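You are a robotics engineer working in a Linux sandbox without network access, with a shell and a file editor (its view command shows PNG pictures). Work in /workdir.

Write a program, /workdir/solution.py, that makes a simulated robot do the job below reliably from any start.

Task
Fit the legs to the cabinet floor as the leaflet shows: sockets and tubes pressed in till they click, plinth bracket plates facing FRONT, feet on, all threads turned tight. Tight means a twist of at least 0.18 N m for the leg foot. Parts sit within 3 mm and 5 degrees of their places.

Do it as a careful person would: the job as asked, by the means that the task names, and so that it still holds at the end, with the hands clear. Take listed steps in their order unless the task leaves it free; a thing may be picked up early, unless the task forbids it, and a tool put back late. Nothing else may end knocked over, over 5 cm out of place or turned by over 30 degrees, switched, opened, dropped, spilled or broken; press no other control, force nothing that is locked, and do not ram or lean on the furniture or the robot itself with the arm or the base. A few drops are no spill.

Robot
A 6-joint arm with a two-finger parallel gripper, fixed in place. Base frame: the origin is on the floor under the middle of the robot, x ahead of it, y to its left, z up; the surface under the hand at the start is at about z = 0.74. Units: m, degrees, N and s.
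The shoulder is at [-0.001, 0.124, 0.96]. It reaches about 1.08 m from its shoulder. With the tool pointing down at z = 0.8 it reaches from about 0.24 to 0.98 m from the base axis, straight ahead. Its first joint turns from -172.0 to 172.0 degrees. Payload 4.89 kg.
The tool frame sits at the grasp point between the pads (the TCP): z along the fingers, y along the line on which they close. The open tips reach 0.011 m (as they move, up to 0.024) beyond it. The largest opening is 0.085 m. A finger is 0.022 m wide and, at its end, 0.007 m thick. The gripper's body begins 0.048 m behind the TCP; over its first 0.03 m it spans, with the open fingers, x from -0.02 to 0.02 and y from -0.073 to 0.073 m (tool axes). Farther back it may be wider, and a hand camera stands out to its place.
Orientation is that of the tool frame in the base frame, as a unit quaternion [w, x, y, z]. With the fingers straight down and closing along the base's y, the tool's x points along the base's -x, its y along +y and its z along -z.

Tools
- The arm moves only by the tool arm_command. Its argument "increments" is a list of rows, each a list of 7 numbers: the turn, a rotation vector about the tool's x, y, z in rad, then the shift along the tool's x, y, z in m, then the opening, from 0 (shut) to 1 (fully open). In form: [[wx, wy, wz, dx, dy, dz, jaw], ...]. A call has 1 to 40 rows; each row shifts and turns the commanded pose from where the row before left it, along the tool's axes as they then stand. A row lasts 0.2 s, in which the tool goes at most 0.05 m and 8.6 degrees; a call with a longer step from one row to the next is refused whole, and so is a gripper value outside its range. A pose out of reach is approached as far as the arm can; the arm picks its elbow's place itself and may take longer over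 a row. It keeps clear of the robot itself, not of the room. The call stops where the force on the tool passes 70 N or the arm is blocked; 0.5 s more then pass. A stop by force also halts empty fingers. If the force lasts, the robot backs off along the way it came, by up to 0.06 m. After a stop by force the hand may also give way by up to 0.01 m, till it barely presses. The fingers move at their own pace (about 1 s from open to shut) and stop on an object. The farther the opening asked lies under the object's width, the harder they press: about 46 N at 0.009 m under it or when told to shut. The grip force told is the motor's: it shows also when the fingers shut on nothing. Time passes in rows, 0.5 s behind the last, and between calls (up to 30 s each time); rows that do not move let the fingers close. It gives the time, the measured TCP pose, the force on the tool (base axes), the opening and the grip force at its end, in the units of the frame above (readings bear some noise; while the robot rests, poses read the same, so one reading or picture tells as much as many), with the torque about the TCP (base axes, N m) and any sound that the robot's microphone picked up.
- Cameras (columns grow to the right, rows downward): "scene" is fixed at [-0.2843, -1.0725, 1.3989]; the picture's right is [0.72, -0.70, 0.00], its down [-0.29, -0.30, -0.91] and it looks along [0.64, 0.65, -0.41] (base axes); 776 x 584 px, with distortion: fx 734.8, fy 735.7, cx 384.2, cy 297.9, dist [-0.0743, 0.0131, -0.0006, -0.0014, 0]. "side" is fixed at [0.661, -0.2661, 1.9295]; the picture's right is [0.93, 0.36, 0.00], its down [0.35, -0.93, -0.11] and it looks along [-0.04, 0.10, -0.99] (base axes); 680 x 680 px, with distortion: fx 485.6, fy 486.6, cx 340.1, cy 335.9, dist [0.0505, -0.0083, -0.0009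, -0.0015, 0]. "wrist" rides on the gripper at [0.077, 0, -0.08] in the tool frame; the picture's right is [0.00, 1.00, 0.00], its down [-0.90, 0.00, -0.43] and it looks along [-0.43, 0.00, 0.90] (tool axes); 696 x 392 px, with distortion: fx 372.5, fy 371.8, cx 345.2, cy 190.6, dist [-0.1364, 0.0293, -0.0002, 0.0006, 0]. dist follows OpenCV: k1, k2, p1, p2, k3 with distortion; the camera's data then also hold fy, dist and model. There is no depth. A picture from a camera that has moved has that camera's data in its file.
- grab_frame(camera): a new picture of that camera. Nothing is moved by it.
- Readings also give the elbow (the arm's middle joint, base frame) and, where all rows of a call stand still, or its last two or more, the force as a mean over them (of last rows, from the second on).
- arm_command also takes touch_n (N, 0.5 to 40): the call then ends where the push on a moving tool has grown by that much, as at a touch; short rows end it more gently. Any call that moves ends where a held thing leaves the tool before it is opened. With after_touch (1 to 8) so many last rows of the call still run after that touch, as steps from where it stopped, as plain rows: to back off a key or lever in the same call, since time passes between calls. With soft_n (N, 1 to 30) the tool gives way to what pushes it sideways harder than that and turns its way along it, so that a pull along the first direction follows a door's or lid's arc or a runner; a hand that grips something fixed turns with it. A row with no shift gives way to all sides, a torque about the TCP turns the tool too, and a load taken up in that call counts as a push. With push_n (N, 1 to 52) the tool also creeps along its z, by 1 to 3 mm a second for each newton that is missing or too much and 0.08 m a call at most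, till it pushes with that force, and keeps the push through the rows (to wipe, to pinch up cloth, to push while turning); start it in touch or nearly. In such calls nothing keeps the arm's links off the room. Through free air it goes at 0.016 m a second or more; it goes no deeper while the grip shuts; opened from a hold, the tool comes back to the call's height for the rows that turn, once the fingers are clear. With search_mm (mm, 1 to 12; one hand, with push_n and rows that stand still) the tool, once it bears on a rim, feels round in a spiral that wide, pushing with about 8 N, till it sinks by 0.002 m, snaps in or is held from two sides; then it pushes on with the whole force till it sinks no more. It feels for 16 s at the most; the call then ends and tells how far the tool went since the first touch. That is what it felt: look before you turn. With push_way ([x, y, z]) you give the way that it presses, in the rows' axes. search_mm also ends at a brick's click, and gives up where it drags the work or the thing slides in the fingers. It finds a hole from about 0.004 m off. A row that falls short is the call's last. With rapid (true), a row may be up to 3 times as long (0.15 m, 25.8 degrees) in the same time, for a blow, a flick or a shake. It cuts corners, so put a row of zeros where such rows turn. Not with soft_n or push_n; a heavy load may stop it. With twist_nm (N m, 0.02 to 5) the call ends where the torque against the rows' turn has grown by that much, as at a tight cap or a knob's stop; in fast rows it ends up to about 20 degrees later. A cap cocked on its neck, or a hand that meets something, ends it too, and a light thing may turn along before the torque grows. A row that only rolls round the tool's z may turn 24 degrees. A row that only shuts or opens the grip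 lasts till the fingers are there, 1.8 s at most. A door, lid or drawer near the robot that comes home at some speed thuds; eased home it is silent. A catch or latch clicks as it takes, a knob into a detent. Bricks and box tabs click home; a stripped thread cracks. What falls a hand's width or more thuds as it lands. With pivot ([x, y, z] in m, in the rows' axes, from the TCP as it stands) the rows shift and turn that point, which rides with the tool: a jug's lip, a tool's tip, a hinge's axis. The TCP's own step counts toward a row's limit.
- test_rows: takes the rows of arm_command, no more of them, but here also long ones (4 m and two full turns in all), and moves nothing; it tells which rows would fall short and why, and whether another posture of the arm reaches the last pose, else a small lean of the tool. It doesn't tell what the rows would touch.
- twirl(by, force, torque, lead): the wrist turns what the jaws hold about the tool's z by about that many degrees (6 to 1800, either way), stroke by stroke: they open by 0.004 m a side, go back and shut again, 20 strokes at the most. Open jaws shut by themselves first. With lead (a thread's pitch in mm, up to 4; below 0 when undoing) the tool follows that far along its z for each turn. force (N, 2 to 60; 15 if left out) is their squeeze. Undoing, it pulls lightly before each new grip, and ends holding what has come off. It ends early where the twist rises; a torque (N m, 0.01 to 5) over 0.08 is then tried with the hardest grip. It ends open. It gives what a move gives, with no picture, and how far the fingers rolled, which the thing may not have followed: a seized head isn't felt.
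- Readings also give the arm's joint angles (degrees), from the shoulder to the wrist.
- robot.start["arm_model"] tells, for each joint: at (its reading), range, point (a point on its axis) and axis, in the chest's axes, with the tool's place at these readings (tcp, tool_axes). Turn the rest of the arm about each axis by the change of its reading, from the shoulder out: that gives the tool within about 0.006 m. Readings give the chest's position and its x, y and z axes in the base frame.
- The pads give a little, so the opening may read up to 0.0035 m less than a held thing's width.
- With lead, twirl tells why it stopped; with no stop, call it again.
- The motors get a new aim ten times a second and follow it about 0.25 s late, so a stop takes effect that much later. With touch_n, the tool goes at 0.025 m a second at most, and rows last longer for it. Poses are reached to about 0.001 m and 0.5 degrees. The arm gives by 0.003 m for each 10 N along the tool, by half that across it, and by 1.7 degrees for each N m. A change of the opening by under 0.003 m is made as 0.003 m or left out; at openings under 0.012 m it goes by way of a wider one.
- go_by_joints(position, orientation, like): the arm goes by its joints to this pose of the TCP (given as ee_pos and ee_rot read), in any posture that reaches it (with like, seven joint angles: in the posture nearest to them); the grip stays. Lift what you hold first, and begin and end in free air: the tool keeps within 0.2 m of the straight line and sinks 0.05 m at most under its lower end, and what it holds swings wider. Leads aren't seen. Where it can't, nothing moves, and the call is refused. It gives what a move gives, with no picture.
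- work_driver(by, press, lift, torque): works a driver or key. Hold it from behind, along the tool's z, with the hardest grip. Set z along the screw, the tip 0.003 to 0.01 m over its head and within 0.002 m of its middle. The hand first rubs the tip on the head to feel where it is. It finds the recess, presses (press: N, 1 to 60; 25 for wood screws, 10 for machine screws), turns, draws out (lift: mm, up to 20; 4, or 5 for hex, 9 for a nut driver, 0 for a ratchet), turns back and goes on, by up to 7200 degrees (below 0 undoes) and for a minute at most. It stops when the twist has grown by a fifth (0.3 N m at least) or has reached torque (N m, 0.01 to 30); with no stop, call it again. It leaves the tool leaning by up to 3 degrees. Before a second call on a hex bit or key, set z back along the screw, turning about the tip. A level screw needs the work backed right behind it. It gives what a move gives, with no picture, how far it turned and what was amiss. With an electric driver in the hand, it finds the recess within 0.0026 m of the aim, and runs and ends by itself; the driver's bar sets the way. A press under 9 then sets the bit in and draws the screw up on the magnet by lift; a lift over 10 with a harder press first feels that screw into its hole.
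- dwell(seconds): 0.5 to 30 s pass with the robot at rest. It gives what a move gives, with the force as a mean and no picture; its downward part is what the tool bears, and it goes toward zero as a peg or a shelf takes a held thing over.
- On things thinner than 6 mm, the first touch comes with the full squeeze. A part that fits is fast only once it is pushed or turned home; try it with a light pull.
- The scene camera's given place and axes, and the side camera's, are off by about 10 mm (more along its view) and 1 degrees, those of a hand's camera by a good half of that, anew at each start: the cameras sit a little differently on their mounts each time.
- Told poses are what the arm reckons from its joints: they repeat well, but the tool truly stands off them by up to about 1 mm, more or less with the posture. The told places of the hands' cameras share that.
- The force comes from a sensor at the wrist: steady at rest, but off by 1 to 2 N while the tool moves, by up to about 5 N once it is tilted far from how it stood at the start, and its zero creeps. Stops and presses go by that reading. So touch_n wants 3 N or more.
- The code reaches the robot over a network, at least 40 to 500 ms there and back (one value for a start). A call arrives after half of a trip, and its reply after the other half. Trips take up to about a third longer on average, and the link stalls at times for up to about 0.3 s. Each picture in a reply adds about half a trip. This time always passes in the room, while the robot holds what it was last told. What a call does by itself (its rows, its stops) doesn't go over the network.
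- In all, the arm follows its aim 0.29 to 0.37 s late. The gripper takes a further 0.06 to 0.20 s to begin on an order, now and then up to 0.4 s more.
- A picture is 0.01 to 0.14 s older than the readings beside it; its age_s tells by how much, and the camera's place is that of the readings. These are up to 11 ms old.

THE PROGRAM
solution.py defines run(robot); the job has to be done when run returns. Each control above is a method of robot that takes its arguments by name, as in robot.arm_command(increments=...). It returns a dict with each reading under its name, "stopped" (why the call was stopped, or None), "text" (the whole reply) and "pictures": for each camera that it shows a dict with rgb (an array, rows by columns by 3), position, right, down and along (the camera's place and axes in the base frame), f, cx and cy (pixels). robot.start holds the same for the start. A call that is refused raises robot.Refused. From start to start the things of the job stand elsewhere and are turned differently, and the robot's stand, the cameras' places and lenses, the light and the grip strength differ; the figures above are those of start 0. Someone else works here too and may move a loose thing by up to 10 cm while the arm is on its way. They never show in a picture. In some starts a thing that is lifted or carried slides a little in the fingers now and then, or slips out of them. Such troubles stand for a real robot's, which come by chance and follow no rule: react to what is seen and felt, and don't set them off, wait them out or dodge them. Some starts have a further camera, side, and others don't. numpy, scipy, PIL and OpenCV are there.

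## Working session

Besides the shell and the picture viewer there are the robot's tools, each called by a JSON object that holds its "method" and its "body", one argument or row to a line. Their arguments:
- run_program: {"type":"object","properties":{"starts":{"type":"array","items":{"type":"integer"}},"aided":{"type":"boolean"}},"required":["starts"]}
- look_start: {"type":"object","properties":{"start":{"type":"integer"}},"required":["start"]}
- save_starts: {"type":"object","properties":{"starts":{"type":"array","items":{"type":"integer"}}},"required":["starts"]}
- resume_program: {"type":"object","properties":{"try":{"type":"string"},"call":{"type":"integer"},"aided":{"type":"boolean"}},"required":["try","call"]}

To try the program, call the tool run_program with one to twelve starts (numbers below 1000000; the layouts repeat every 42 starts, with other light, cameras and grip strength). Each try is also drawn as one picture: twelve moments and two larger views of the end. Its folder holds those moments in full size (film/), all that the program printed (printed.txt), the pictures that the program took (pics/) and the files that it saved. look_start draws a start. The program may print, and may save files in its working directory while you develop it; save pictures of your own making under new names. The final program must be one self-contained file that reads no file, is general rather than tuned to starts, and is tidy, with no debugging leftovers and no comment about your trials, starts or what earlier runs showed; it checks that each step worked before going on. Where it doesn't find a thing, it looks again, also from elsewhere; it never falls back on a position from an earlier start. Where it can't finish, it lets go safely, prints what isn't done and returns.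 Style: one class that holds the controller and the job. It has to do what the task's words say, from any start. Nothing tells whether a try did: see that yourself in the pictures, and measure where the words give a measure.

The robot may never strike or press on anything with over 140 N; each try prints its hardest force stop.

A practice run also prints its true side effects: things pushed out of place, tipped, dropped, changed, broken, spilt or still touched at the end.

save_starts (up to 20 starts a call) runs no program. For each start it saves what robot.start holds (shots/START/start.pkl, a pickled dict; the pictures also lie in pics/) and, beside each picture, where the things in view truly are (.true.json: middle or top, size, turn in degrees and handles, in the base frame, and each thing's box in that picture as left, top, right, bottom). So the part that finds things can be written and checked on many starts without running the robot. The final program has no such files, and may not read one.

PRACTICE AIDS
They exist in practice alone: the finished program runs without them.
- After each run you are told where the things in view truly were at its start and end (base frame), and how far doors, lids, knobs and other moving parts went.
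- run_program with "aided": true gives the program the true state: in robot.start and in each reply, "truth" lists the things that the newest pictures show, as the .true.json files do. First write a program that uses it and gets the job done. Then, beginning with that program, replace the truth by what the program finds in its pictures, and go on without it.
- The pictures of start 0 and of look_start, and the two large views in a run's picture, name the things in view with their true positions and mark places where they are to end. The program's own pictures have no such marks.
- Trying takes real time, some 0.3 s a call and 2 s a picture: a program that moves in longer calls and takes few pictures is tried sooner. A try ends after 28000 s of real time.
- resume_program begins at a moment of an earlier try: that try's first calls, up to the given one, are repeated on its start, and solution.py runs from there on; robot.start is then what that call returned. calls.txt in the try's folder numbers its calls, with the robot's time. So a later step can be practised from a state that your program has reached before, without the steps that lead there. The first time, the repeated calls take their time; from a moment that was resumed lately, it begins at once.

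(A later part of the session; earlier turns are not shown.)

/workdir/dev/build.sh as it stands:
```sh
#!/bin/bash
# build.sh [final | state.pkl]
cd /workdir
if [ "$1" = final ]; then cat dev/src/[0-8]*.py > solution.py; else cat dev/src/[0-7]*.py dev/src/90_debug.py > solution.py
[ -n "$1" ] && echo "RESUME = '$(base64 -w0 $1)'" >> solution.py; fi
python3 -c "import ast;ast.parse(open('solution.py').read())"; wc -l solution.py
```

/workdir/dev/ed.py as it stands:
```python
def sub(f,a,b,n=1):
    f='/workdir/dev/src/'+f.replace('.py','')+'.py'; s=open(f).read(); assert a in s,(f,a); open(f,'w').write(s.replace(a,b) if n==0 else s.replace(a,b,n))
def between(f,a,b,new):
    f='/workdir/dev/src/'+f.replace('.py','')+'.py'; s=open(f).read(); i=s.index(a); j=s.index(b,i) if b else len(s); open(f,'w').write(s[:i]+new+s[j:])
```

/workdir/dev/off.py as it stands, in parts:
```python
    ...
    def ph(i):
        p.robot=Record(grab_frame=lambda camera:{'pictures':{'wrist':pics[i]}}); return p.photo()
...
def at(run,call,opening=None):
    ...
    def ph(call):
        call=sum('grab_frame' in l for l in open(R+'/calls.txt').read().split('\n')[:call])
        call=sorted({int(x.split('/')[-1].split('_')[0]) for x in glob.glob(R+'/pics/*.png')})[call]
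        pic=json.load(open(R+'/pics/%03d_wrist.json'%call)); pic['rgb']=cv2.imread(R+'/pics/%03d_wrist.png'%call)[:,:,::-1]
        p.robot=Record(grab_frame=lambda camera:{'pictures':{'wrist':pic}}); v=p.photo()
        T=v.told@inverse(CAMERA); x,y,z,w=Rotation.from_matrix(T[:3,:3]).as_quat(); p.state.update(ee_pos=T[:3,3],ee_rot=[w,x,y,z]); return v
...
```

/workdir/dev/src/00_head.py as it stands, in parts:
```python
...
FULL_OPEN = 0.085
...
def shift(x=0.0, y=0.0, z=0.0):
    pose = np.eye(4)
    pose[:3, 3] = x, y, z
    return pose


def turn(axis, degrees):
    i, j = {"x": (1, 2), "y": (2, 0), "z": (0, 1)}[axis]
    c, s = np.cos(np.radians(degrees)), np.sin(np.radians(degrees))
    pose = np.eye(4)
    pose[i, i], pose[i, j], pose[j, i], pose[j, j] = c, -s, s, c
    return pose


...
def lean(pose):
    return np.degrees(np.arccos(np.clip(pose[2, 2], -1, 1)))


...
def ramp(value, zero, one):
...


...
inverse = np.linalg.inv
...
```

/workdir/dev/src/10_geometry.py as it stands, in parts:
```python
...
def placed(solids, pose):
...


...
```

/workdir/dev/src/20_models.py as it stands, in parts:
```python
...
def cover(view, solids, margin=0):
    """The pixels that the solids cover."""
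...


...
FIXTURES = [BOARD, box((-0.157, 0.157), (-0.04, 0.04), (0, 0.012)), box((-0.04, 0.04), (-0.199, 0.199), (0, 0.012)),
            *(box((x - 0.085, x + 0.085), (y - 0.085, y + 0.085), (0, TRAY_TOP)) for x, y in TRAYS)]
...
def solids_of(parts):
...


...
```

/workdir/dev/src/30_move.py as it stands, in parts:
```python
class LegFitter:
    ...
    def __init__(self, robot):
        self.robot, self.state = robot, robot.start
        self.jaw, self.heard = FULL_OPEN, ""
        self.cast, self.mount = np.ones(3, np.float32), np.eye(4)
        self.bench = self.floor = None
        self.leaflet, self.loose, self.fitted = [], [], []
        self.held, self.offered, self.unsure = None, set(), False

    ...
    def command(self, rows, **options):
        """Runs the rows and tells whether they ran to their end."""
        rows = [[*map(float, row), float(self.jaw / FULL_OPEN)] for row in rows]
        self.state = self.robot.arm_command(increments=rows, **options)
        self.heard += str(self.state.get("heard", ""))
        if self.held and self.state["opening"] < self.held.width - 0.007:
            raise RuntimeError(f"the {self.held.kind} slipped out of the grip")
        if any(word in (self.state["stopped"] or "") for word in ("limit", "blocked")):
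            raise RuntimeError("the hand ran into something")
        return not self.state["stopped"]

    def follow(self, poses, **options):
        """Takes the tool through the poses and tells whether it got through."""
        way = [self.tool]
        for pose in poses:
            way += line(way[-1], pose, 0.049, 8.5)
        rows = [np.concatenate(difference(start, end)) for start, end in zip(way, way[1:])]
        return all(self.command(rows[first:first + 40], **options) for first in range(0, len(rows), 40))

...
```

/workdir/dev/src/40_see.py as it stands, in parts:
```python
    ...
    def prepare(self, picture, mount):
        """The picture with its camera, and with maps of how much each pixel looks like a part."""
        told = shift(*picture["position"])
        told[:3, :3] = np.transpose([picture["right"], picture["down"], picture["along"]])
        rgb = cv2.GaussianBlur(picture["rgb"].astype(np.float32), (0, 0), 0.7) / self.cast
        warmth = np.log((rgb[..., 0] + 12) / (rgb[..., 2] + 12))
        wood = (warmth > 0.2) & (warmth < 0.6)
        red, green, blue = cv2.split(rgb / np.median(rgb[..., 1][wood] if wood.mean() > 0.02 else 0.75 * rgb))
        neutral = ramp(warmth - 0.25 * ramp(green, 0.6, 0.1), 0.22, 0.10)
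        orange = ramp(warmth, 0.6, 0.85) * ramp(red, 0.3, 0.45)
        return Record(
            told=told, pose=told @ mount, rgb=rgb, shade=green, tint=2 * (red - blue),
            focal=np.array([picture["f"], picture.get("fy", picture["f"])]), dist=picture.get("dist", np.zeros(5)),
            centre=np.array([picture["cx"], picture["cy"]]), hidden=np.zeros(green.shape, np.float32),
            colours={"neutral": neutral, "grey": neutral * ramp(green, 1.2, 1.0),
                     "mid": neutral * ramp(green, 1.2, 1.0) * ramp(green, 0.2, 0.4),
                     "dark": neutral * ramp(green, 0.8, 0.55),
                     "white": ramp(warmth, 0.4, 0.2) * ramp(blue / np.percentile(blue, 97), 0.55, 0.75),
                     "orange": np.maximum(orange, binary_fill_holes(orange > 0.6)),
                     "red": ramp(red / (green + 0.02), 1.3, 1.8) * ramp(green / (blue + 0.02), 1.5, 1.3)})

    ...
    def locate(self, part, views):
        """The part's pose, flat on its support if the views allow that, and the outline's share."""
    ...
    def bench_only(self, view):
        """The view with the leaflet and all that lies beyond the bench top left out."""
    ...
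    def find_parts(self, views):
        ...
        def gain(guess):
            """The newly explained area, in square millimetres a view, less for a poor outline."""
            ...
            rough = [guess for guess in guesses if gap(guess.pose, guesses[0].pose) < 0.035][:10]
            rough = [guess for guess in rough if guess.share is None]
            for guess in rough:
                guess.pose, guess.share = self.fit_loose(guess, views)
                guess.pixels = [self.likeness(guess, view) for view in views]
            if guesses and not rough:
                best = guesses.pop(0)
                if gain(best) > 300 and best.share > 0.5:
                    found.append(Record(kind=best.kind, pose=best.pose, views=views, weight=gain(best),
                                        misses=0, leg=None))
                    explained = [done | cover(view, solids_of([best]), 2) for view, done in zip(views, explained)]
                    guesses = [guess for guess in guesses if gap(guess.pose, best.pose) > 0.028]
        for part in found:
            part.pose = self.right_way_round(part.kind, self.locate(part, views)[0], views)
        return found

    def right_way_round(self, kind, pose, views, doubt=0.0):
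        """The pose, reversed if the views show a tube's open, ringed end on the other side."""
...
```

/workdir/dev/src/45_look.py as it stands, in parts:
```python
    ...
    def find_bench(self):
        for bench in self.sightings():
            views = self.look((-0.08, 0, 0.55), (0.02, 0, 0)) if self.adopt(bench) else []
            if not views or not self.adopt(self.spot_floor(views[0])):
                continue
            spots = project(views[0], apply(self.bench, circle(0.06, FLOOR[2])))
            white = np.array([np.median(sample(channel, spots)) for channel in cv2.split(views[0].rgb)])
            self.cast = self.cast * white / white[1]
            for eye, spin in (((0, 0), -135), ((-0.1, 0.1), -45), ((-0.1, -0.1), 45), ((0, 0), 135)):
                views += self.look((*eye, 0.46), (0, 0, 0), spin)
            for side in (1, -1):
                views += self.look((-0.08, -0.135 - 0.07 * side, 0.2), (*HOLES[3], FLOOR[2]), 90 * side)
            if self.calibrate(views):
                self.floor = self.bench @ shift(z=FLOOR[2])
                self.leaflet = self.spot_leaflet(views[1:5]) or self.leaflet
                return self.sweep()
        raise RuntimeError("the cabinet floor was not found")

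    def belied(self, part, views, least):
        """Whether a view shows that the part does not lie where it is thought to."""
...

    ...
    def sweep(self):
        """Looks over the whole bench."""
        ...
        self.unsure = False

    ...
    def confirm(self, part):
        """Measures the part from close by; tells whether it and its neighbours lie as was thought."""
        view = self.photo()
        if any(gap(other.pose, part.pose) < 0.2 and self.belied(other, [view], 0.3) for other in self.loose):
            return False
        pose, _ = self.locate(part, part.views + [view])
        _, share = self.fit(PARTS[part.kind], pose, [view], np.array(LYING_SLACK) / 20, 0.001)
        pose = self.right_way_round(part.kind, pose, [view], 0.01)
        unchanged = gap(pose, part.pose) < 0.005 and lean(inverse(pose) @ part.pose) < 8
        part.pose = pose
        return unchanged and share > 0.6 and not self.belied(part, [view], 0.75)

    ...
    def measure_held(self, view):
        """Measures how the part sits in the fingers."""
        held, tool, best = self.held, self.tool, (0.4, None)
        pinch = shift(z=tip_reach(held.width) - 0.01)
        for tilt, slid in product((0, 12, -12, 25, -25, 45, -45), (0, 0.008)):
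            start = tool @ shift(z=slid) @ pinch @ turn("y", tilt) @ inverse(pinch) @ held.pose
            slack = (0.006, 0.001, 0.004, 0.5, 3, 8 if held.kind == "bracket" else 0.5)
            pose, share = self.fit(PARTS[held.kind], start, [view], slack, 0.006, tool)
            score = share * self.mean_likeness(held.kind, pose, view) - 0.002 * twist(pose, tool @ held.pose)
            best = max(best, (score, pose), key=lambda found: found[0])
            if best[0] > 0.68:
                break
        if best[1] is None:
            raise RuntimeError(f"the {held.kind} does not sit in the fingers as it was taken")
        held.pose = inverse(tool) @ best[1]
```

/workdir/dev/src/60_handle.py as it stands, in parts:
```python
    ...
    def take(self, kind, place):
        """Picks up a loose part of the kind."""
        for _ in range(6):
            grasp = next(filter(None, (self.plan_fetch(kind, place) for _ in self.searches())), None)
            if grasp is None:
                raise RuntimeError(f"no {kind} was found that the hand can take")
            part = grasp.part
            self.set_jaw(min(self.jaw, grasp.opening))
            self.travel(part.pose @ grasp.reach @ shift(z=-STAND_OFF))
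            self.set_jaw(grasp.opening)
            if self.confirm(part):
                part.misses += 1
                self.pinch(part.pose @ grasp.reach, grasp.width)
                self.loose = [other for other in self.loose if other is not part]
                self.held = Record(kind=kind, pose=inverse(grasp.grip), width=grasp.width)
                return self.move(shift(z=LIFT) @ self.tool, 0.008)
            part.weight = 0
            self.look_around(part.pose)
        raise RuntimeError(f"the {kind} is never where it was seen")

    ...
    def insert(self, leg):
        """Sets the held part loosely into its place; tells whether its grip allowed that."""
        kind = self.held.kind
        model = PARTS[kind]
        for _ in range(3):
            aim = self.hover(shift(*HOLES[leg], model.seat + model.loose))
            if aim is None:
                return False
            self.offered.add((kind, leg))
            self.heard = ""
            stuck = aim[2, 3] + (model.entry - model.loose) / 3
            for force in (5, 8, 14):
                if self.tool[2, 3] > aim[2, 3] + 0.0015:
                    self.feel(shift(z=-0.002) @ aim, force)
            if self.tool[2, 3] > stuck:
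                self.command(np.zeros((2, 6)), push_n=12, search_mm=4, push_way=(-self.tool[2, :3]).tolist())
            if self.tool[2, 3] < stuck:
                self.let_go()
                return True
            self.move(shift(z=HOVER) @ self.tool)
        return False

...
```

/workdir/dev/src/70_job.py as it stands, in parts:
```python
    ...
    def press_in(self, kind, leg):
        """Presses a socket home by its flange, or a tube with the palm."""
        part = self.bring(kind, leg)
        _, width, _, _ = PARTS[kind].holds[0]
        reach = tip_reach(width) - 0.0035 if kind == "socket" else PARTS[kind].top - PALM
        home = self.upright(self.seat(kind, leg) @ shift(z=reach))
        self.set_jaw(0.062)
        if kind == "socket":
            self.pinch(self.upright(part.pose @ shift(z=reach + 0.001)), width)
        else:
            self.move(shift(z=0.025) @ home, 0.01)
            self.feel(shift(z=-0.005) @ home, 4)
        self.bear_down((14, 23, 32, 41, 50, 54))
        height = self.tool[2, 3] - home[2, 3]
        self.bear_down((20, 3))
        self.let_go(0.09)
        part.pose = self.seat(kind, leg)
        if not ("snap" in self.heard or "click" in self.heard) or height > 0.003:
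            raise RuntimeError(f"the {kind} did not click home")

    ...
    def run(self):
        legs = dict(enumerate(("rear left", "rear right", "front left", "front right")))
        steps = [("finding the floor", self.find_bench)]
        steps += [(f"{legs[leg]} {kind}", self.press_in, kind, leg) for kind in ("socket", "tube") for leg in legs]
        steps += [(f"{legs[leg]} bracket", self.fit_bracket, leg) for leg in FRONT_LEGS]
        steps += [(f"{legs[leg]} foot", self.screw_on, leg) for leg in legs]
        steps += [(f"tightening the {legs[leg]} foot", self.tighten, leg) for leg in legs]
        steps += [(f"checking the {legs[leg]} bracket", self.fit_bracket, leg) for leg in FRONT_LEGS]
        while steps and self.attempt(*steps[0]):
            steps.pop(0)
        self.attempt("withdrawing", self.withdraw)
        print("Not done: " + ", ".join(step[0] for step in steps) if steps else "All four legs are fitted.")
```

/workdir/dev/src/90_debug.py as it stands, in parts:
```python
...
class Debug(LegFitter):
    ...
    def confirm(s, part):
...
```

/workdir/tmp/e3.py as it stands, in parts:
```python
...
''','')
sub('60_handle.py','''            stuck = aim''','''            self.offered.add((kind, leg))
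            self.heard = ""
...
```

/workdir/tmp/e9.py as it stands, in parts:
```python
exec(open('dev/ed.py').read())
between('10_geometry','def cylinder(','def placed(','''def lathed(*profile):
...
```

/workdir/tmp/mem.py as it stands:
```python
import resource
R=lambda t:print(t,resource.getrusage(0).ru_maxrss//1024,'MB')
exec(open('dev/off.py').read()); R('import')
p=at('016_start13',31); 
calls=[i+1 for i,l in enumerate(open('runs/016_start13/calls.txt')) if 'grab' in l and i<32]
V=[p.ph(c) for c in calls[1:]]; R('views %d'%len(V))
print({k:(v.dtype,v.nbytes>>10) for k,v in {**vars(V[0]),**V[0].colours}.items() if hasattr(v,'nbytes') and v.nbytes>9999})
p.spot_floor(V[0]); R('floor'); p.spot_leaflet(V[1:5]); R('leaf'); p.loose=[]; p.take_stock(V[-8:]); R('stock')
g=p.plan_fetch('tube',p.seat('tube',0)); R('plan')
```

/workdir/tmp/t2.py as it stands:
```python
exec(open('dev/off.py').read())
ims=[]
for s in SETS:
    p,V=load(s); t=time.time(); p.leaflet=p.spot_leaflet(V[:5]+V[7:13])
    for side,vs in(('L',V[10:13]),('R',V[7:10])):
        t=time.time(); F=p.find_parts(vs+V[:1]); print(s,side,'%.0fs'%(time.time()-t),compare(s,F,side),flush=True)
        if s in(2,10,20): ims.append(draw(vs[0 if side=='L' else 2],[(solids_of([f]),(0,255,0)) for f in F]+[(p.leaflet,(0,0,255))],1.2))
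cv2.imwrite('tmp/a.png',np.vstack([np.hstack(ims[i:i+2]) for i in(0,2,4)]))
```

View /workdir/tmp/m.png

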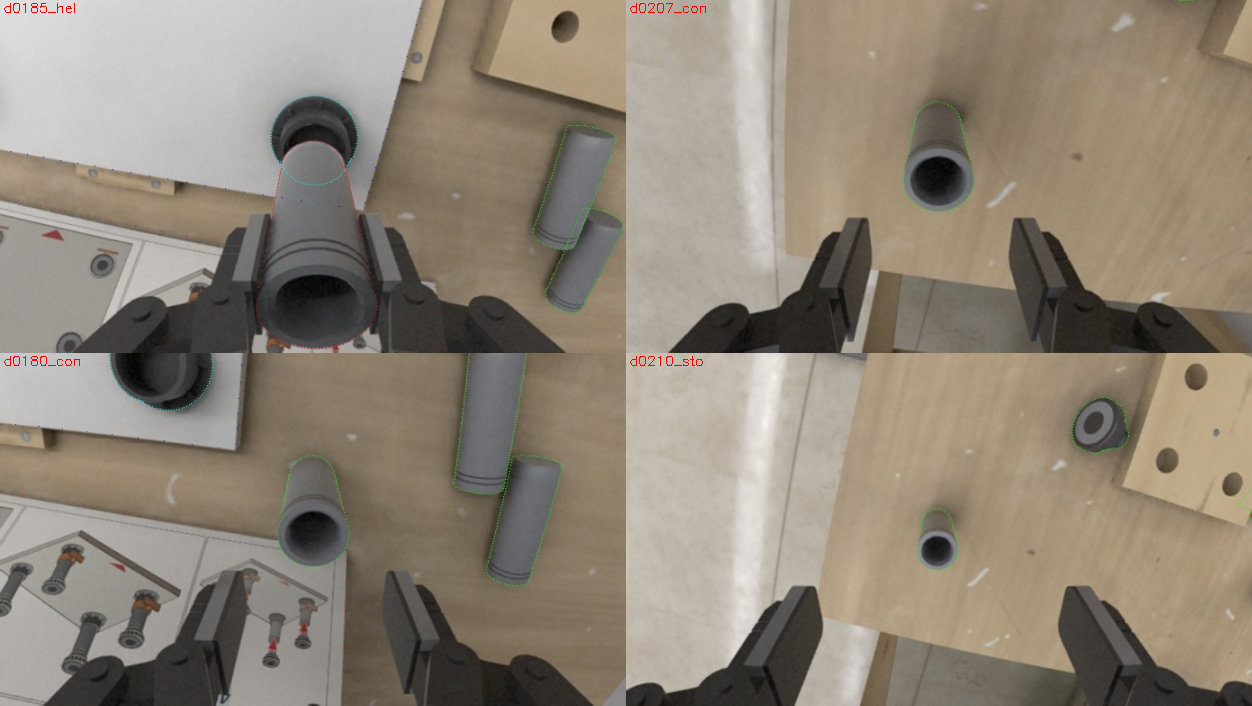

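```bash
cd /workdir && cat > tmp/wm.py <<'E'
exec(open('dev/off.py').read())
for r in sorted(glob.glob('runs/01[346]_*')):
    r=r[5:]
    st=sorted(glob.glob(f'runs/{r}/s*step.pkl'))
    if len(st)<2: continue
    n=int(st[1].split('/')[-1][1:5]); p=at(r,n)
    calls=[i+1 for i,l in enumerate(open(f'runs/{r}/calls.txt')) if 'grab' in l and i<n][-8:]
    W={k:[] for k in ('table','tray','tube','socket','foot')}
    for c in calls:
        v=p.bench_only(p.ph(c)); w=np.log((v.rgb[...,0]+12)/(v.rgb[...,2]+12))-.25*ramp(v.shade,.6,.1); ok=v.hidden==0
        allp=cover(v,solids_of(p.loose),3)
        W['table'].append(w[ok&~allp&~cover(v,placed(FIXTURES,p.bench),4)]); W['tray'].append(w[ok&~allp&cover(v,placed(FIXTURES[3:],p.bench))])
        for k in ('tube','socket','foot'):
            m=cv2.erode(cover(v,solids_of([q for q in p.loose if q.kind==k])).astype(np.uint8),np.ones((5,5)))>0; W[k].append(w[ok&m])
    print(r,' '.join('%s%s'%(k[:3],(np.percentile(np.concatenate(x),[1,3,10,50] if k in('table','tray') else [50,80,95])*100).astype(int)) for k,x in W.items()))
p=at('016_start13',207); v=p.ph(207); q=[q for q in p.loose if q.kind=='tube' and lean(q.pose)<5]
w=np.log((v.rgb[...,0]+12)/(v.rgb[...,2]+12))-.25*ramp(v.shade,.6,.1); print(np.percentile(w[cover(v,solids_of(q))],[50,70,80,90,95]).round(2),np.median(w[100:200,400:500]))
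E
python3 tmp/wm.py
```

```text
013_start0 tab[28 31 34 38] tra[20 33 37 40] tub[ 0  6 12] soc[-15  -7   0] foo[-5 -2  1]
013_start1 tab[29 31 34 38] tra[16 29 37 40] tub[-5 -1  8] soc[-17  -9  -1] foo[-6 -4  0]
013_start2 tab[28 31 33 37] tra[14 25 37 39] tub[-5 -1  6] soc[-19  -9  -2] foo[-6 -5 -2]
013_start3 tab[30 33 35 39] tra[20 35 38 41] tub[ 0  8 15] soc[-13  -5   1] foo[-4 -2  2]
014_start10 tab[29 32 35 39] tra[17 32 38 41] tub[-4  6 14] soc[-15  -8  -1] foo[-5 -3  2]
014_start11 tab[29 32 35 39] tra[18 32 38 41] tub[-4  4 14] soc[-14  -6   0] foo[-5 -3  1]
014_start13 tab[29 32 34 38] tra[18 32 37 40] tub[-4  0  9] soc[-16  -8   0] foo[-6 -4  4]
014_start17 tab[29 32 35 38] tra[17 30 37 41] tub[-4  1 10] soc[-14  -6   0] foo[-5 -3  0]
014_start2 tab[28 31 33 37] tra[14 25 37 39] tub[-5 -1  5] soc[-19  -9  -3] foo[-6 -5 -2]
014_start21 tab[28 31 33 37] tra[16 32 37 39] tub[-4  1  7] soc[-17  -9  -2] foo[-6 -4 12]
014_start5 tab[28 31 34 37] tra[13 24 37 40] tub[-6 -1  4] soc[-21 -11  -4] foo[-6 -5 -3]
014_start8 tab[27 31 33 37] tra[17 30 37 39] tub[-5  1 10] soc[-15  -7   0] foo[-6 -4  0]
016_start13 tab[30 32 34 38] tra[18 32 37 40] tub[-4  0  9] soc[-16  -8   0] foo[-6 -4  4]
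016_start23 tab[29 32 34 39] tra[19 34 38 40] tub[-4 -3  0] soc[-14  -6   0] foo[-5 -2  5]
016_start26 tab[31 33 35 39] tra[24 37 39 41] tub[-4  0  9] soc[-14  -6   0] foo[-4 -2  2]
[-0.05  0.15  0.18  0.22  0.27] 0.4099366
```

```bash
cd /workdir && cat > tmp/e10.py <<'E'
exec(open('dev/ed.py').read())
sub('40_see','0.22, 0.10)','0.28, 0.16)')
sub('45_look','not self.belied(part, [view], 0.75)','not self.belied(part, [view], 1.05 - share / 2)')
sub('45_look','''(0, 0.008)):
            start = tool @ shift(z=slid) @ pinch @ turn("y", tilt) @ inverse(pinch) @ held.pose''','''(0, 0.008, 0.017, 0.026)):
            start = tool @ pinch @ turn("y", tilt) @ inverse(pinch) @ held.pose @ shift(z=-slid)''')
sub('60_handle','''            if self.confirm(part):
                part.misses += 1
''','''            part.misses += 1
            if self.confirm(part):
''')
sub('45_look','''                return self.sweep()
''','''                return
''')
sub('70_job','steps = [("finding the floor", self.find_bench)]','steps = [("finding the floor", self.find_bench), ("finding the parts", self.sweep)]')
# memory
sub('40_see','told=told, pose=told @ mount, rgb=rgb,','told=told, pose=told @ mount, rgb=picture["rgb"],')
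sub('45_look','self.cast = self.cast * white / white[1]','self.cast = np.float32(white / white[1])')
sub('40_see','''            part.pose = self.right_way_round(part.kind, self.locate(part, views)[0], views)
''','''            part.pose = self.right_way_round(part.kind, self.locate(part, views)[0], views)
            part.views = [view for view in views if not view.hidden[cover(view, solids_of([part]))].all()]
''')
sub('40_see','''Record(kind=best.kind, pose=best.pose, views=views, weight=gain(best),
                                        misses=0, leg=None))''','''Record(kind=best.kind, pose=best.pose, weight=gain(best), misses=0, leg=None))''')
E
python3 tmp/e10.py; grep -n '\.rgb\|colours\[' dev/src/[0-8]*.py | cut -c1-170; python3 tmp/mem.py | grep -v dtype | tr '\n' ' '; python3 tmp/t2.py > tmp/t2n.out 2>&1; sed 's#/0.0##g' tmp/t2n.out
```

```text
dev/src/20_models.py:20:    mask = paint(np.zeros(view.rgb.shape[:2], np.uint8), view, solids)
dev/src/20_models.py:53:    leaves = -gaussian_filter1d(sample(view.colours[colour], probes), 3.0, axis=1, order=1)
dev/src/40_see.py:37:        white, red = sample(view.colours["white"], pixels, 0.5), sample(view.colours["red"], pixels)
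dev/src/40_see.py:91:        value = np.array([sample(view.colours[colour], at) for view, at in zip(views, pixels)])
dev/src/40_see.py:186:        return where, view.colours[model.colour].flat[where] * (1 - 0.6 * ramp(error, 0, 0.15))
dev/src/45_look.py:39:            white = np.array([np.median(sample(channel, spots)) for channel in cv2.split(views[0].rgb)])
import 96 MB views 15 283 MB floor 298 MB leaf 298 MB stock 374 MB plan 380 MB 2 L 12s t2831 t2771 s2099 s2012 s2006 s1921 t1482 t1349
2 R 10s f1984 b1713 f1722 f1744 b1570 s1449 s1422 s1438 s1401 f1416
5 L 20s t3125 s2105 t2070 s2058 s1977 t2867 s1855 t1839
5 R 9s f2149 b1926 f1773 f1678 b1673 f1478 s1415 s1422 s1393 s1370
8 L 11s t2403 s1910 s1884 s1768 t1746 s1745 t1480 t1115
8 R 11s f1648 b1608 f1703 b1420 f1630 s1302 s1280 s1266 s1262 MISS leg foot0
10 L 12s s2126 s2057 s2040 t1977 s1909 t1608 t1520 t1596
10 R 9s b1739 f2040 b1628 f1608 f1803 f1939 s1319 s1309 s1275 s1233
14 L 10s t3054 t2518 s1894 s1803 s1768 t1767 s1722 t1486
14 R 13s f1867 b1944 b1827 s1288 s1276 s1268 s1236 f1185 f1336 f847
17 L 11s t2684 t3098 s2140 s2007 s1984 t1711 s1710 t1613
17 R 9s b1751 f1798 b1663 f1490 s1316 s1306 s1309 f1565 f1358 s1266
20 L 12s t3127 t2643 s2150 s2054 s1999 s1764 t1637 t1620
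20 R 12s b1719 b1703 f1505 f1470 f1567 f1387 s1318 s1309 s1305 s1294
21 L 12s t3088 s2151 s2125 t2125 s2043 s1974 t1470 t1247
21 R 10s b1759 f1673 f1556 f1654 b1414 s1344 s1354 s1318 s1300 f1239
22 L 10s t3145 t2597 t2917 s2026 s1911 s1838 s1587 t1197
22 R 7s f1843 f1822 b1861 f1801 s1256 s1231 s1202 s1192 f1334 MISS plinth bracket0
23 L 12s t3054 t3057 t3080 t2827 s1867 s1834 s1788 s1716
23 R 11s f1902 b1787 b1390 s1263 s1252 s1231 f1360 s1203 f970 f566
26 L 11s t2896 t3024 s1967 s1886 s1778 s1692 t1384 t1307 f489
26 R 9s b1831 b1862 f1567 f1445 f1208 s1205 s1192 s1174 s1165 f1054
29 L 10s t2944 s1803 s1705 t1685 s1670 s1490 t1363 t1319
29 R 10s b1467 b1453 f1296 s1305 BAD[-3. -0.  0.]0 s1300 s1274 f1261 f1258 s1250 BAD[-4. -0.  0.]0 f1230
```

```bash
cd /workdir && python3 - <<'E'
exec(open('dev/ed.py').read())
between('30_move','        self.heard += str(','    def follow(','''        heard, stopped = str(self.state.get("heard", "")), self.state["stopped"] or ""
        self.clicked |= "snap" in heard or "click" in heard
        if self.held and self.state["opening"] < self.held.width - 0.007:
            raise RuntimeError(f"the {self.held.kind} slipped out of the grip")
        if "blocked" in stopped or "limit" in stopped and "snap" not in heard:
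            raise RuntimeError("the hand ran into something")
        return not stopped

''')
sub('30_move','self.jaw, self.heard = FULL_OPEN, ""','self.jaw, self.clicked = FULL_OPEN, False')
sub('60_handle','self.heard = ""','self.clicked = False')
sub('70_job','not ("snap" in self.heard or "click" in self.heard)','not self.clicked')
E
grep -n heard dev/src/[0-8]*; grep -h -o -E ' (snap|click|thud|crack|rattle|[a-z]+) +(stopped|$)' runs/01[346]*/log.txt | sort | uniq -c | sort -rn | head; dev/build.sh
```

```text
dev/src/30_move.py:25:        heard, stopped = str(self.state.get("heard", "")), self.state["stopped"] or ""
dev/src/30_move.py:26:        self.clicked |= "snap" in heard or "click" in heard
dev/src/30_move.py:29:        if "blocked" in stopped or "limit" in stopped and "snap" not in heard:
    380  aske 
    194  ask 
    102  snap  
     66  p 
     47  commanded  
     12  is  
      8  snap stopped
      2  pop  
      1  thud stopped
      1  is 
1464 solution.py
```

{"method": "run_program", "body": {
  "starts": [13,14,17,18,20,25,27,28],
  "aided": true
}}

```text
start 13: the program ran to its end; ended at 1851 s after 674 calls; force stops 1, the hardest at 70 N; side effects: none; picture: runs/017_start13/film.png
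truly, at the start (base frame, m): plinth bracket middle [0.778, -0.247, 0.749], turned 2.0 degrees; plinth bracket middle [0.728, -0.37, 0.749], turned -113.0 degrees; leg socket middle [0.56, 0.365, 0.773], turned -90.0 degrees; leg tube middle [0.73, 0.221, 0.787], turned -93.0 degrees; leg foot middle [0.787, -0.472, 0.764], turned 24.0 degrees; leg socket middle [0.65, 0.365, 0.773], turned -90.0 degrees; leg tube middle [0.757, 0.346, 0.757], turned 11.0 degrees; leg foot middle [0.43, -0.107, 0.764], turned 143.0 degrees; leg socket middle [0.56, 0.275, 0.773], turned -90.0 degrees; leg tube middle [0.821, 0.238, 0.787], turned -82.0 degrees; leg foot middle [0.862, -0.3, 0.764], turned -18.0 degrees; leg socket middle [0.65, 0.275, 0.773], turned -90.0 degrees; leg tube middle [0.825, 0.401, 0.757], turned 9.0 degrees; leg foot middle [0.488, -0.356, 0.759], turned -77.0 degrees
truly, at the end (base frame, m): plinth bracket middle [0.579, -0.134, 0.794], turned -90.0 degrees; plinth bracket middle [0.578, 0.136, 0.794], turned -93.0 degrees; leg socket middle [0.584, 0.136, 0.765], turned -92.0 degrees; leg tube middle [0.754, 0.136, 0.811], turned -104.0 degrees; leg foot middle [0.755, -0.134, 0.86], turned 39.0 degrees; leg socket middle [0.755, -0.134, 0.765], turned -85.0 degrees; leg tube middle [0.585, -0.134, 0.811], turned -43.0 degrees; leg foot middle [0.584, 0.136, 0.86], turned 142.0 degrees; leg socket middle [0.585, -0.134, 0.765], turned -98.0 degrees; leg tube middle [0.755, -0.134, 0.811], turned -78.0 degrees; leg foot middle [0.754, 0.136, 0.86], turned -17.0 degrees; leg socket middle [0.754, 0.136, 0.765], turned -94.0 degrees; leg tube middle [0.584, 0.136, 0.811], turned -17.0 degrees; leg foot middle [0.585, -0.134, 0.86], turned 97.0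 degrees; cabinet floor middle [0.664, 0.001, 0.749], turned -90.0 degrees
front right tube: the tube slipped out of the grip
All four legs are fitted.
real 2274 s, clock 1851, calls 674

start 14: the program ran to its end; ended at 1935 s after 626 calls; force stops 0; side effects: none; picture: runs/017_start14/film.png
truly, at the start (base frame, m): plinth bracket middle [0.782, -0.468, 0.749], turned -30.0 degrees; plinth bracket middle [0.817, -0.618, 0.749], turned -115.0 degrees; leg socket middle [0.56, 0.165, 0.773], turned -90.0 degrees; leg tube middle [0.739, 0.087, 0.757], turned -4.0 degrees; leg foot middle [0.451, -0.366, 0.764], turned -63.0 degrees; leg socket middle [0.65, 0.165, 0.773], turned -90.0 degrees; leg tube middle [0.754, 0.18, 0.757], turned 85.0 degrees; leg foot middle [0.585, -0.41, 0.764], turned -8.0 degrees; leg socket middle [0.56, 0.075, 0.773], turned -90.0 degrees; leg tube middle [0.869, 0.065, 0.787], turned -57.0 degrees; leg foot middle [0.55, -0.645, 0.759], turned 24.0 degrees; leg socket middle [0.65, 0.075, 0.773], turned -90.0 degrees; leg tube middle [0.889, 0.129, 0.787], turned -117.0 degrees; leg foot middle [0.654, -0.637, 0.764], turned -109.0 degrees; cabinet floor middle [0.665, -0.2, 0.749], turned -90.0 degrees
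truly, at the end (base frame, m): plinth bracket middle [0.58, -0.065, 0.794], turned -91.0 degrees; plinth bracket middle [0.579, -0.335, 0.794], turned -87.0 degrees; leg socket middle [0.585, -0.065, 0.765], turned -86.0 degrees; leg tube middle [0.585, -0.065, 0.811], turned 165.0 degrees; leg foot middle [0.755, -0.065, 0.86], turned -53.0 degrees; leg socket middle [0.755, -0.065, 0.765], turned -91.0 degrees; leg tube middle [0.586, -0.335, 0.811], turned 144.0 degrees; leg foot middle [0.585, -0.065, 0.86], turned -118.0 degrees; leg socket middle [0.586, -0.335, 0.766], turned -92.0 degrees; leg tube middle [0.756, -0.335, 0.811], turned -63.0 degrees; leg foot middle [0.586, -0.335, 0.86], turned 88.0 degrees; leg socket middle [0.756, -0.335, 0.765], turned -92.0 degrees; leg tube middle [0.755, -0.065, 0.811], turned -114.0 degrees; leg foot middle [0.756, -0.335, 0.86], turned -109.0 degrees; cabinet floor middle [0.665, -0.2, 0.749], turned -90.0 degrees
All four legs are fitted.
real 2364 s, clock 1935, calls 626

start 17: the program ran to its end; ended at 1873 s after 681 calls; force stops 0; side effects: none; picture: runs/017_start17/film.png
truly, at the start (base frame, m): plinth bracket middle [0.833, 0.43, 0.749], turned 8.0 degrees; plinth bracket middle [0.88, 0.331, 0.749], turned -10.0 degrees; leg socket middle [0.209, 0.725, 0.773], turned -45.0 degrees; leg tube middle [0.404, 0.78, 0.757], turned 115.0 degrees; leg foot middle [0.602, 0.235, 0.764], turned 7.0 degrees; leg socket middle [0.272, 0.788, 0.773], turned -45.0 degrees; leg tube middle [0.318, 0.849, 0.787], turned -38.0 degrees; leg foot middle [0.691, 0.105, 0.764], turned 117.0 degrees; leg socket middle [0.272, 0.661, 0.773], turned -45.0 degrees; leg tube middle [0.481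, 0.834, 0.787], turned -10.0 degrees; leg foot middle [0.767, 0.158, 0.764], turned -49.0 degrees; leg socket middle [0.336, 0.725, 0.773], turned -45.0 degrees; leg tube middle [0.434, 0.945, 0.757], turned -12.0 degrees; leg foot middle [0.907, 0.194, 0.764], turned -44.0 degrees
truly, at the end (base frame, m): plinth bracket middle [0.385, 0.576, 0.794], turned -45.0 degrees; plinth bracket middle [0.576, 0.385, 0.794], turned -45.0 degrees; leg socket middle [0.7, 0.509, 0.765], turned -41.0 degrees; leg tube middle [0.389, 0.58, 0.811], turned -158.0 degrees; leg foot middle [0.58, 0.389, 0.86], turned 44.0 degrees; leg socket middle [0.509, 0.7, 0.765], turned -40.0 degrees; leg tube middle [0.509, 0.7, 0.811], turned -33.0 degrees; leg foot middle [0.7, 0.509, 0.86], turned 136.0 degrees; leg socket middle [0.58, 0.389, 0.766], turned -17.0 degrees; leg tube middle [0.7, 0.509, 0.811], turned -4.0 degrees; leg foot middle [0.389, 0.58, 0.86], turned -44.0 degrees; leg socket middle [0.389, 0.58, 0.766], turned -43.0 degrees; leg tube middle [0.58, 0.389, 0.811], turned -167.0 degrees; leg foot middle [0.509, 0.7, 0.86], turned -25.0 degrees; cabinet floor middle [0.541, 0.541, 0.749], turned -45.0 degrees
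All four legs are fitted.
real 2327 s, clock 1873, calls 681

start 18: the program ran to its end; ended at 1910 s after 682 calls; force stops 0; side effects: none; picture: runs/017_start18/film.png
truly, at the start (base frame, m): plinth bracket middle [0.788, -0.276, 0.749], turned -12.0 degrees; plinth bracket middle [0.733, -0.429, 0.749], turned 97.0 degrees; leg socket middle [0.56, 0.365, 0.773], turned -90.0 degrees; leg tube middle [0.732, 0.222, 0.787], turned -87.0 degrees; leg foot middle [0.488, -0.277, 0.759], turned -60.0 degrees; leg socket middle [0.65, 0.365, 0.773], turned -90.0 degrees; leg tube middle [0.727, 0.353, 0.757], turned -87.0 degrees; leg foot middle [0.863, -0.285, 0.764], turned 84.0 degrees; leg socket middle [0.56, 0.275, 0.773], turned -90.0 degrees; leg tube middle [0.8, 0.256, 0.787], turned -93.0 degrees; leg foot middle [0.521, -0.503, 0.764], turned 138.0 degrees; leg socket middle [0.65, 0.275, 0.773], turned -90.0 degrees; leg tube middle [0.806, 0.344, 0.757], turned -29.0 degrees; leg foot middle [0.485, -0.356, 0.759], turned -81.0 degrees; cabinet floor middle [0.665, 0.0, 0.749], turned -90.0 degrees
truly, at the end (base frame, m): plinth bracket middle [0.578, -0.134, 0.794], turned -88.0 degrees; plinth bracket middle [0.579, 0.135, 0.794], turned -90.0 degrees; leg socket middle [0.584, -0.135, 0.765], turned -87.0 degrees; leg tube middle [0.754, 0.135, 0.811], turned -90.0 degrees; leg foot middle [0.584, 0.135, 0.86], turned 43.0 degrees; leg socket middle [0.584, 0.135, 0.765], turned -88.0 degrees; leg tube middle [0.584, 0.135, 0.811], turned -179.0 degrees; leg foot middle [0.754, 0.135, 0.86], turned 85.0 degrees; leg socket middle [0.754, -0.135, 0.765], turned -91.0 degrees; leg tube middle [0.754,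 -0.135, 0.811], turned -97.0 degrees; leg foot middle [0.584, -0.135, 0.86], turned 153.0 degrees; leg socket middle [0.754, 0.135, 0.765], turned -91.0 degrees; leg tube middle [0.584, -0.135, 0.811], turned 152.0 degrees; leg foot middle [0.754, -0.135, 0.86], turned 77.0 degrees; cabinet floor middle [0.664, 0.0, 0.749], turned -90.0 degrees
All four legs are fitted.
real 2358 s, clock 1910, calls 682

start 20: the program ran to its end; ended at 1881 s after 646 calls; force stops 1, the hardest at 70 N; side effects: none; picture: runs/017_start20/film.png
truly, at the start (base frame, m): plinth bracket middle [0.745, 0.357, 0.749], turned 17.0 degrees; plinth bracket middle [0.892, 0.302, 0.749], turned -37.0 degrees; leg socket middle [0.173, 0.689, 0.773], turned -45.0 degrees; leg tube middle [0.347, 0.761, 0.757], turned 171.0 degrees; leg foot middle [0.72, 0.096, 0.758], turned 89.0 degrees; leg socket middle [0.237, 0.753, 0.773], turned -45.0 degrees; leg tube middle [0.258, 0.837, 0.787], turned -28.0 degrees; leg foot middle [0.784, 0.171, 0.764], turned -52.0 degrees; leg socket middle [0.237, 0.626, 0.773], turned -45.0 degrees; leg tube middle [0.461, 0.797, 0.787], turned -18.0 degrees; leg foot middle [0.56, 0.208, 0.764], turned 139.0 degrees; leg socket middle [0.301, 0.689, 0.773], turned -45.0 degrees; leg tube middle [0.398, 0.94, 0.757], turned -138.0 degrees; leg foot middle [0.586, 0.28, 0.759], turned -79.0 degrees; cabinet floor middle [0.506, 0.506, 0.749], turned -45.0 degrees
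truly, at the end (base frame, m): plinth bracket middle [0.35, 0.54, 0.794], turned -45.0 degrees; plinth bracket middle [0.542, 0.349, 0.794], turned -43.0 degrees; leg socket middle [0.475, 0.664, 0.765], turned -37.0 degrees; leg tube middle [0.354, 0.544, 0.811], turned -139.0 degrees; leg foot middle [0.355, 0.544, 0.86], turned -151.0 degrees; leg socket middle [0.354, 0.544, 0.766], turned -46.0 degrees; leg tube middle [0.475, 0.664, 0.811], turned -19.0 degrees; leg foot middle [0.665, 0.473, 0.86], turned -48.0 degrees; leg socket middle [0.665, 0.473, 0.765], turned -46.0 degrees; leg tube middle [0.665, 0.473, 0.811], turned -24.0 degrees; leg foot middle [0.475, 0.664, 0.86], turned 157.0 degrees; leg socket middle [0.545, 0.353, 0.765], turned -45.0 degrees; leg tube middle [0.545, 0.353, 0.811], turned 26.0 degrees; leg foot middle [0.545, 0.353, 0.86], turned 88.0 degrees; cabinet floor middle [0.506, 0.505, 0.749], turned -45.0 degrees
front right foot: the foot slipped out of the grip
All four legs are fitted.
real 2407 s, clock 1880, calls 646

start 25: the program ran to its end; ended at 768 s after 306 calls; force stops 1, the hardest at 70 N; side effects: lg tube2 is still touched; picture: runs/017_start25/film.png
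truly, at the start (base frame, m): plinth bracket middle [0.769, 0.33, 0.749], turned 2.0 degrees; plinth bracket middle [0.859, 0.273, 0.749], turned 7.0 degrees; leg socket middle [0.209, 0.654, 0.773], turned -45.0 degrees; leg tube middle [0.427, 0.696, 0.787], turned -43.0 degrees; leg foot middle [0.6, 0.159, 0.764], turned 159.0 degrees; leg socket middle [0.272, 0.718, 0.773], turned -45.0 degrees; leg tube middle [0.344, 0.763, 0.757], turned 114.0 degrees; leg foot middle [0.434, 0.295, 0.764], turned -100.0 degrees; leg socket middle [0.272, 0.59, 0.773], turned -45.0 degrees; leg tube middle [0.582, 0.816, 0.757], turned 69.0 degrees; leg foot middle [0.756, 0.039, 0.764], turned -9.0 degrees; leg socket middle [0.336, 0.654, 0.773], turned -45.0 degrees; leg tube middle [0.506, 0.76, 0.787], turned -73.0 degrees; leg foot middle [0.829, 0.132, 0.764], turned 156.0 degrees; cabinet floor middle [0.541, 0.47, 0.749], turned -45.0 degrees
truly, at the end (base frame, m): plinth bracket middle [0.769, 0.33, 0.749], turned 2.0 degrees; plinth bracket middle [0.859, 0.273, 0.749], turned 7.0 degrees; leg socket middle [0.701, 0.439, 0.765], turned -43.0 degrees; leg tube middle [0.51, 0.629, 0.811], turned -49.0 degrees; leg foot middle [0.6, 0.159, 0.764], turned 159.0 degrees; leg socket middle [0.582, 0.318, 0.765], turned -48.0 degrees; leg tube middle [0.39, 0.508, 0.811], turned 28.0 degrees; leg foot middle [0.434, 0.295, 0.764], turned -100.0 degrees; leg socket middle [0.39, 0.508, 0.766], turned -51.0 degrees; leg tube middle [0.557, 0.752, 0.787], turned 154.0 degrees; leg foot middle [0.756, 0.039, 0.764], turned -9.0 degrees; leg socket middle [0.51, 0.629, 0.765], turned -53.0 degrees; leg tube middle [0.701, 0.439, 0.811], turned -71.0 degrees;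 leg foot middle [0.829, 0.132, 0.764], turned 156.0 degrees; leaflet middle [0.802, 0.602, 0.873], turned -40.0 degrees; cabinet floor middle [0.542, 0.47, 0.749], turned -45.0 degrees
front right tube: the fingers missed the part
front right tube: there is no clear way for the arm
front right tube: there is no clear way for the arm
front right tube: there is no clear way for the arm
front right tube: there is no clear way for the arm
front right tube: there is no clear way for the arm
front right tube: there is no clear way for the arm
front right tube: there is no clear way for the arm
withdrawing: there is no clear way for the arm
withdrawing: there is no clear way for the arm
withdrawing: there is no clear way for the arm
withdrawing: there is no clear way for the arm
withdrawing: there is no clear way for the arm
withdrawing: there is no clear way for the arm
withdrawing: there is no clear way for the arm
withdrawing: there is no clear way for the arm
Not done: front right tube, front left bracket, front right bracket, rear left foot, rear right foot, front left foot, front right foot, tightening the rear left foot, tightening the rear right foot, tightening the front left foot, tightening the front right foot, checking the front left bracket, checking the front right bracket
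real 865 s, clock 768, calls 306

start 27: the program ran to its end; ended at 2949 s after 868 calls; force stops 2, the hardest at 70 N; side effects: none; picture: runs/017_start27/film.png
truly, at the start (base frame, m): plinth bracket middle [0.648, 0.394, 0.749], turned 93.0 degrees; plinth bracket middle [0.784, 0.264, 0.749], turned 174.0 degrees; leg socket middle [0.067, 0.725, 0.773], turned -45.0 degrees; leg tube middle [0.405, 0.795, 0.787], turned -20.0 degrees; leg foot middle [0.756, 0.493, 0.764], turned -101.0 degrees; leg socket middle [0.131, 0.788, 0.773], turned -45.0 degrees; leg tube middle [0.267, 0.747, 0.787], turned -55.0 degrees; leg foot middle [0.242, 0.386, 0.764], turned -48.0 degrees; leg socket middle [0.131, 0.661, 0.773], turned -45.0 degrees; leg tube middle [0.309, 0.807, 0.787], turned -78.0 degrees; leg foot middle [0.434, 0.111, 0.764], turned -165.0 degrees; leg socket middle [0.194, 0.725, 0.773], turned -45.0 degrees; leg tube middle [0.362, 0.964, 0.757], turned 95.0 degrees; leg foot middle [0.677, 0.137, 0.764], turned -80.0 degrees; cabinet floor middle [0.4, 0.541, 0.749], turned -45.0 degrees
truly, at the end (base frame, m): plinth bracket middle [0.648, 0.394, 0.749], turned 93.0 degrees; plinth bracket middle [0.784, 0.264, 0.749], turned 174.0 degrees; leg socket middle [0.368, 0.699, 0.765], turned -52.0 degrees; leg tube middle [0.405, 0.795, 0.787], turned -20.0 degrees; leg foot middle [0.756, 0.493, 0.764], turned -101.0 degrees; leg socket middle [0.44, 0.388, 0.765], turned -41.0 degrees; leg tube middle [0.368, 0.699, 0.811], turned -57.0 degrees; leg foot middle [0.242, 0.386, 0.764], turned -48.0 degrees; leg socket middle [0.56, 0.509, 0.765], turned -46.0 degrees; leg tube middle [0.56, 0.509, 0.811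], turned -78.0 degrees; leg foot middle [0.434, 0.111, 0.764], turned -165.0 degrees; leg socket middle [0.249, 0.579, 0.765], turned -49.0 degrees; leg tube middle [0.249, 0.579, 0.811], turned -141.0 degrees; leg foot middle [0.677, 0.137, 0.764], turned -80.0 degrees; cabinet floor middle [0.401, 0.54, 0.749], turned -45.0 degrees
front right tube: no tube was found that the hand can take
front right tube: no tube was found that the hand can take
front right tube: no tube was found that the hand can take
front right tube: no tube was found that the hand can take
front right tube: no tube was found that the hand can take
front right tube: no tube was found that the hand can take
front right tube: no tube was found that the hand can take
front right tube: no tube was found that the hand can take
Not done: front right tube, front left bracket, front right bracket, rear left foot, rear right foot, front left foot, front right foot, tightening the rear left foot, tightening the rear right foot, tightening the front left foot, tightening the front right foot, checking the front left bracket, checking the front right bracket
real 2336 s, clock 2949, calls 868

start 28: the program ran to its end; ended at 1878 s after 651 calls; force stops 2, the hardest at 70 N; side effects: none; picture: runs/017_start28/film.png
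truly, at the start (base frame, m): plinth bracket middle [0.695, 0.39, 0.749], turned -129.0 degrees; plinth bracket middle [0.836, 0.332, 0.749], turned 173.0 degrees; leg socket middle [0.138, 0.725, 0.773], turned -45.0 degrees; leg tube middle [0.333, 0.771, 0.757], turned -62.0 degrees; leg foot middle [0.357, 0.384, 0.764], turned -82.0 degrees; leg socket middle [0.202, 0.788, 0.773], turned -45.0 degrees; leg tube middle [0.245, 0.895, 0.757], turned 61.0 degrees; leg foot middle [0.873, 0.429, 0.764], turned 131.0 degrees; leg socket middle [0.202, 0.661, 0.773], turned -45.0 degrees; leg tube middle [0.375, 0.837, 0.787], turned -16.0 degrees; leg foot middle [0.544, 0.216, 0.764], turned -86.0 degrees; leg socket middle [0.265, 0.725, 0.773], turned -45.0 degrees; leg tube middle [0.437, 0.945, 0.787], turned -51.0 degrees; leg foot middle [0.817, 0.207, 0.764], turned -40.0 degrees; cabinet floor middle [0.47, 0.541, 0.749], turned -45.0 degrees
truly, at the end (base frame, m): plinth bracket middle [0.503, 0.383, 0.794], turned -48.0 degrees; plinth bracket middle [0.314, 0.575, 0.794], turned -46.0 degrees; leg socket middle [0.318, 0.579, 0.766], turned -48.0 degrees; leg tube middle [0.318, 0.579, 0.811], turned -19.0 degrees; leg foot middle [0.629, 0.508, 0.86], turned -69.0 degrees; leg socket middle [0.438, 0.699, 0.765], turned -45.0 degrees; leg tube middle [0.508, 0.388, 0.811], turned -171.0 degrees; leg foot middle [0.508, 0.388, 0.86], turned 134.0 degrees; leg socket middle [0.508, 0.388, 0.765], turned -48.0 degrees; leg tube middle [0.438, 0.699, 0.811], turned -8.0 degrees; leg foot middle [0.318, 0.579, 0.86], turned -86.0 degrees; leg socket middle [0.629, 0.508, 0.765], turned -39.0 degrees; leg tube middle [0.629, 0.508, 0.811], turned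 -47.0 degrees; leg foot middle [0.438, 0.699, 0.86], turned -25.0 degrees; cabinet floor middle [0.47, 0.54, 0.749], turned -45.0 degrees
All four legs are fitted.
real 2353 s, clock 1878, calls 651
```

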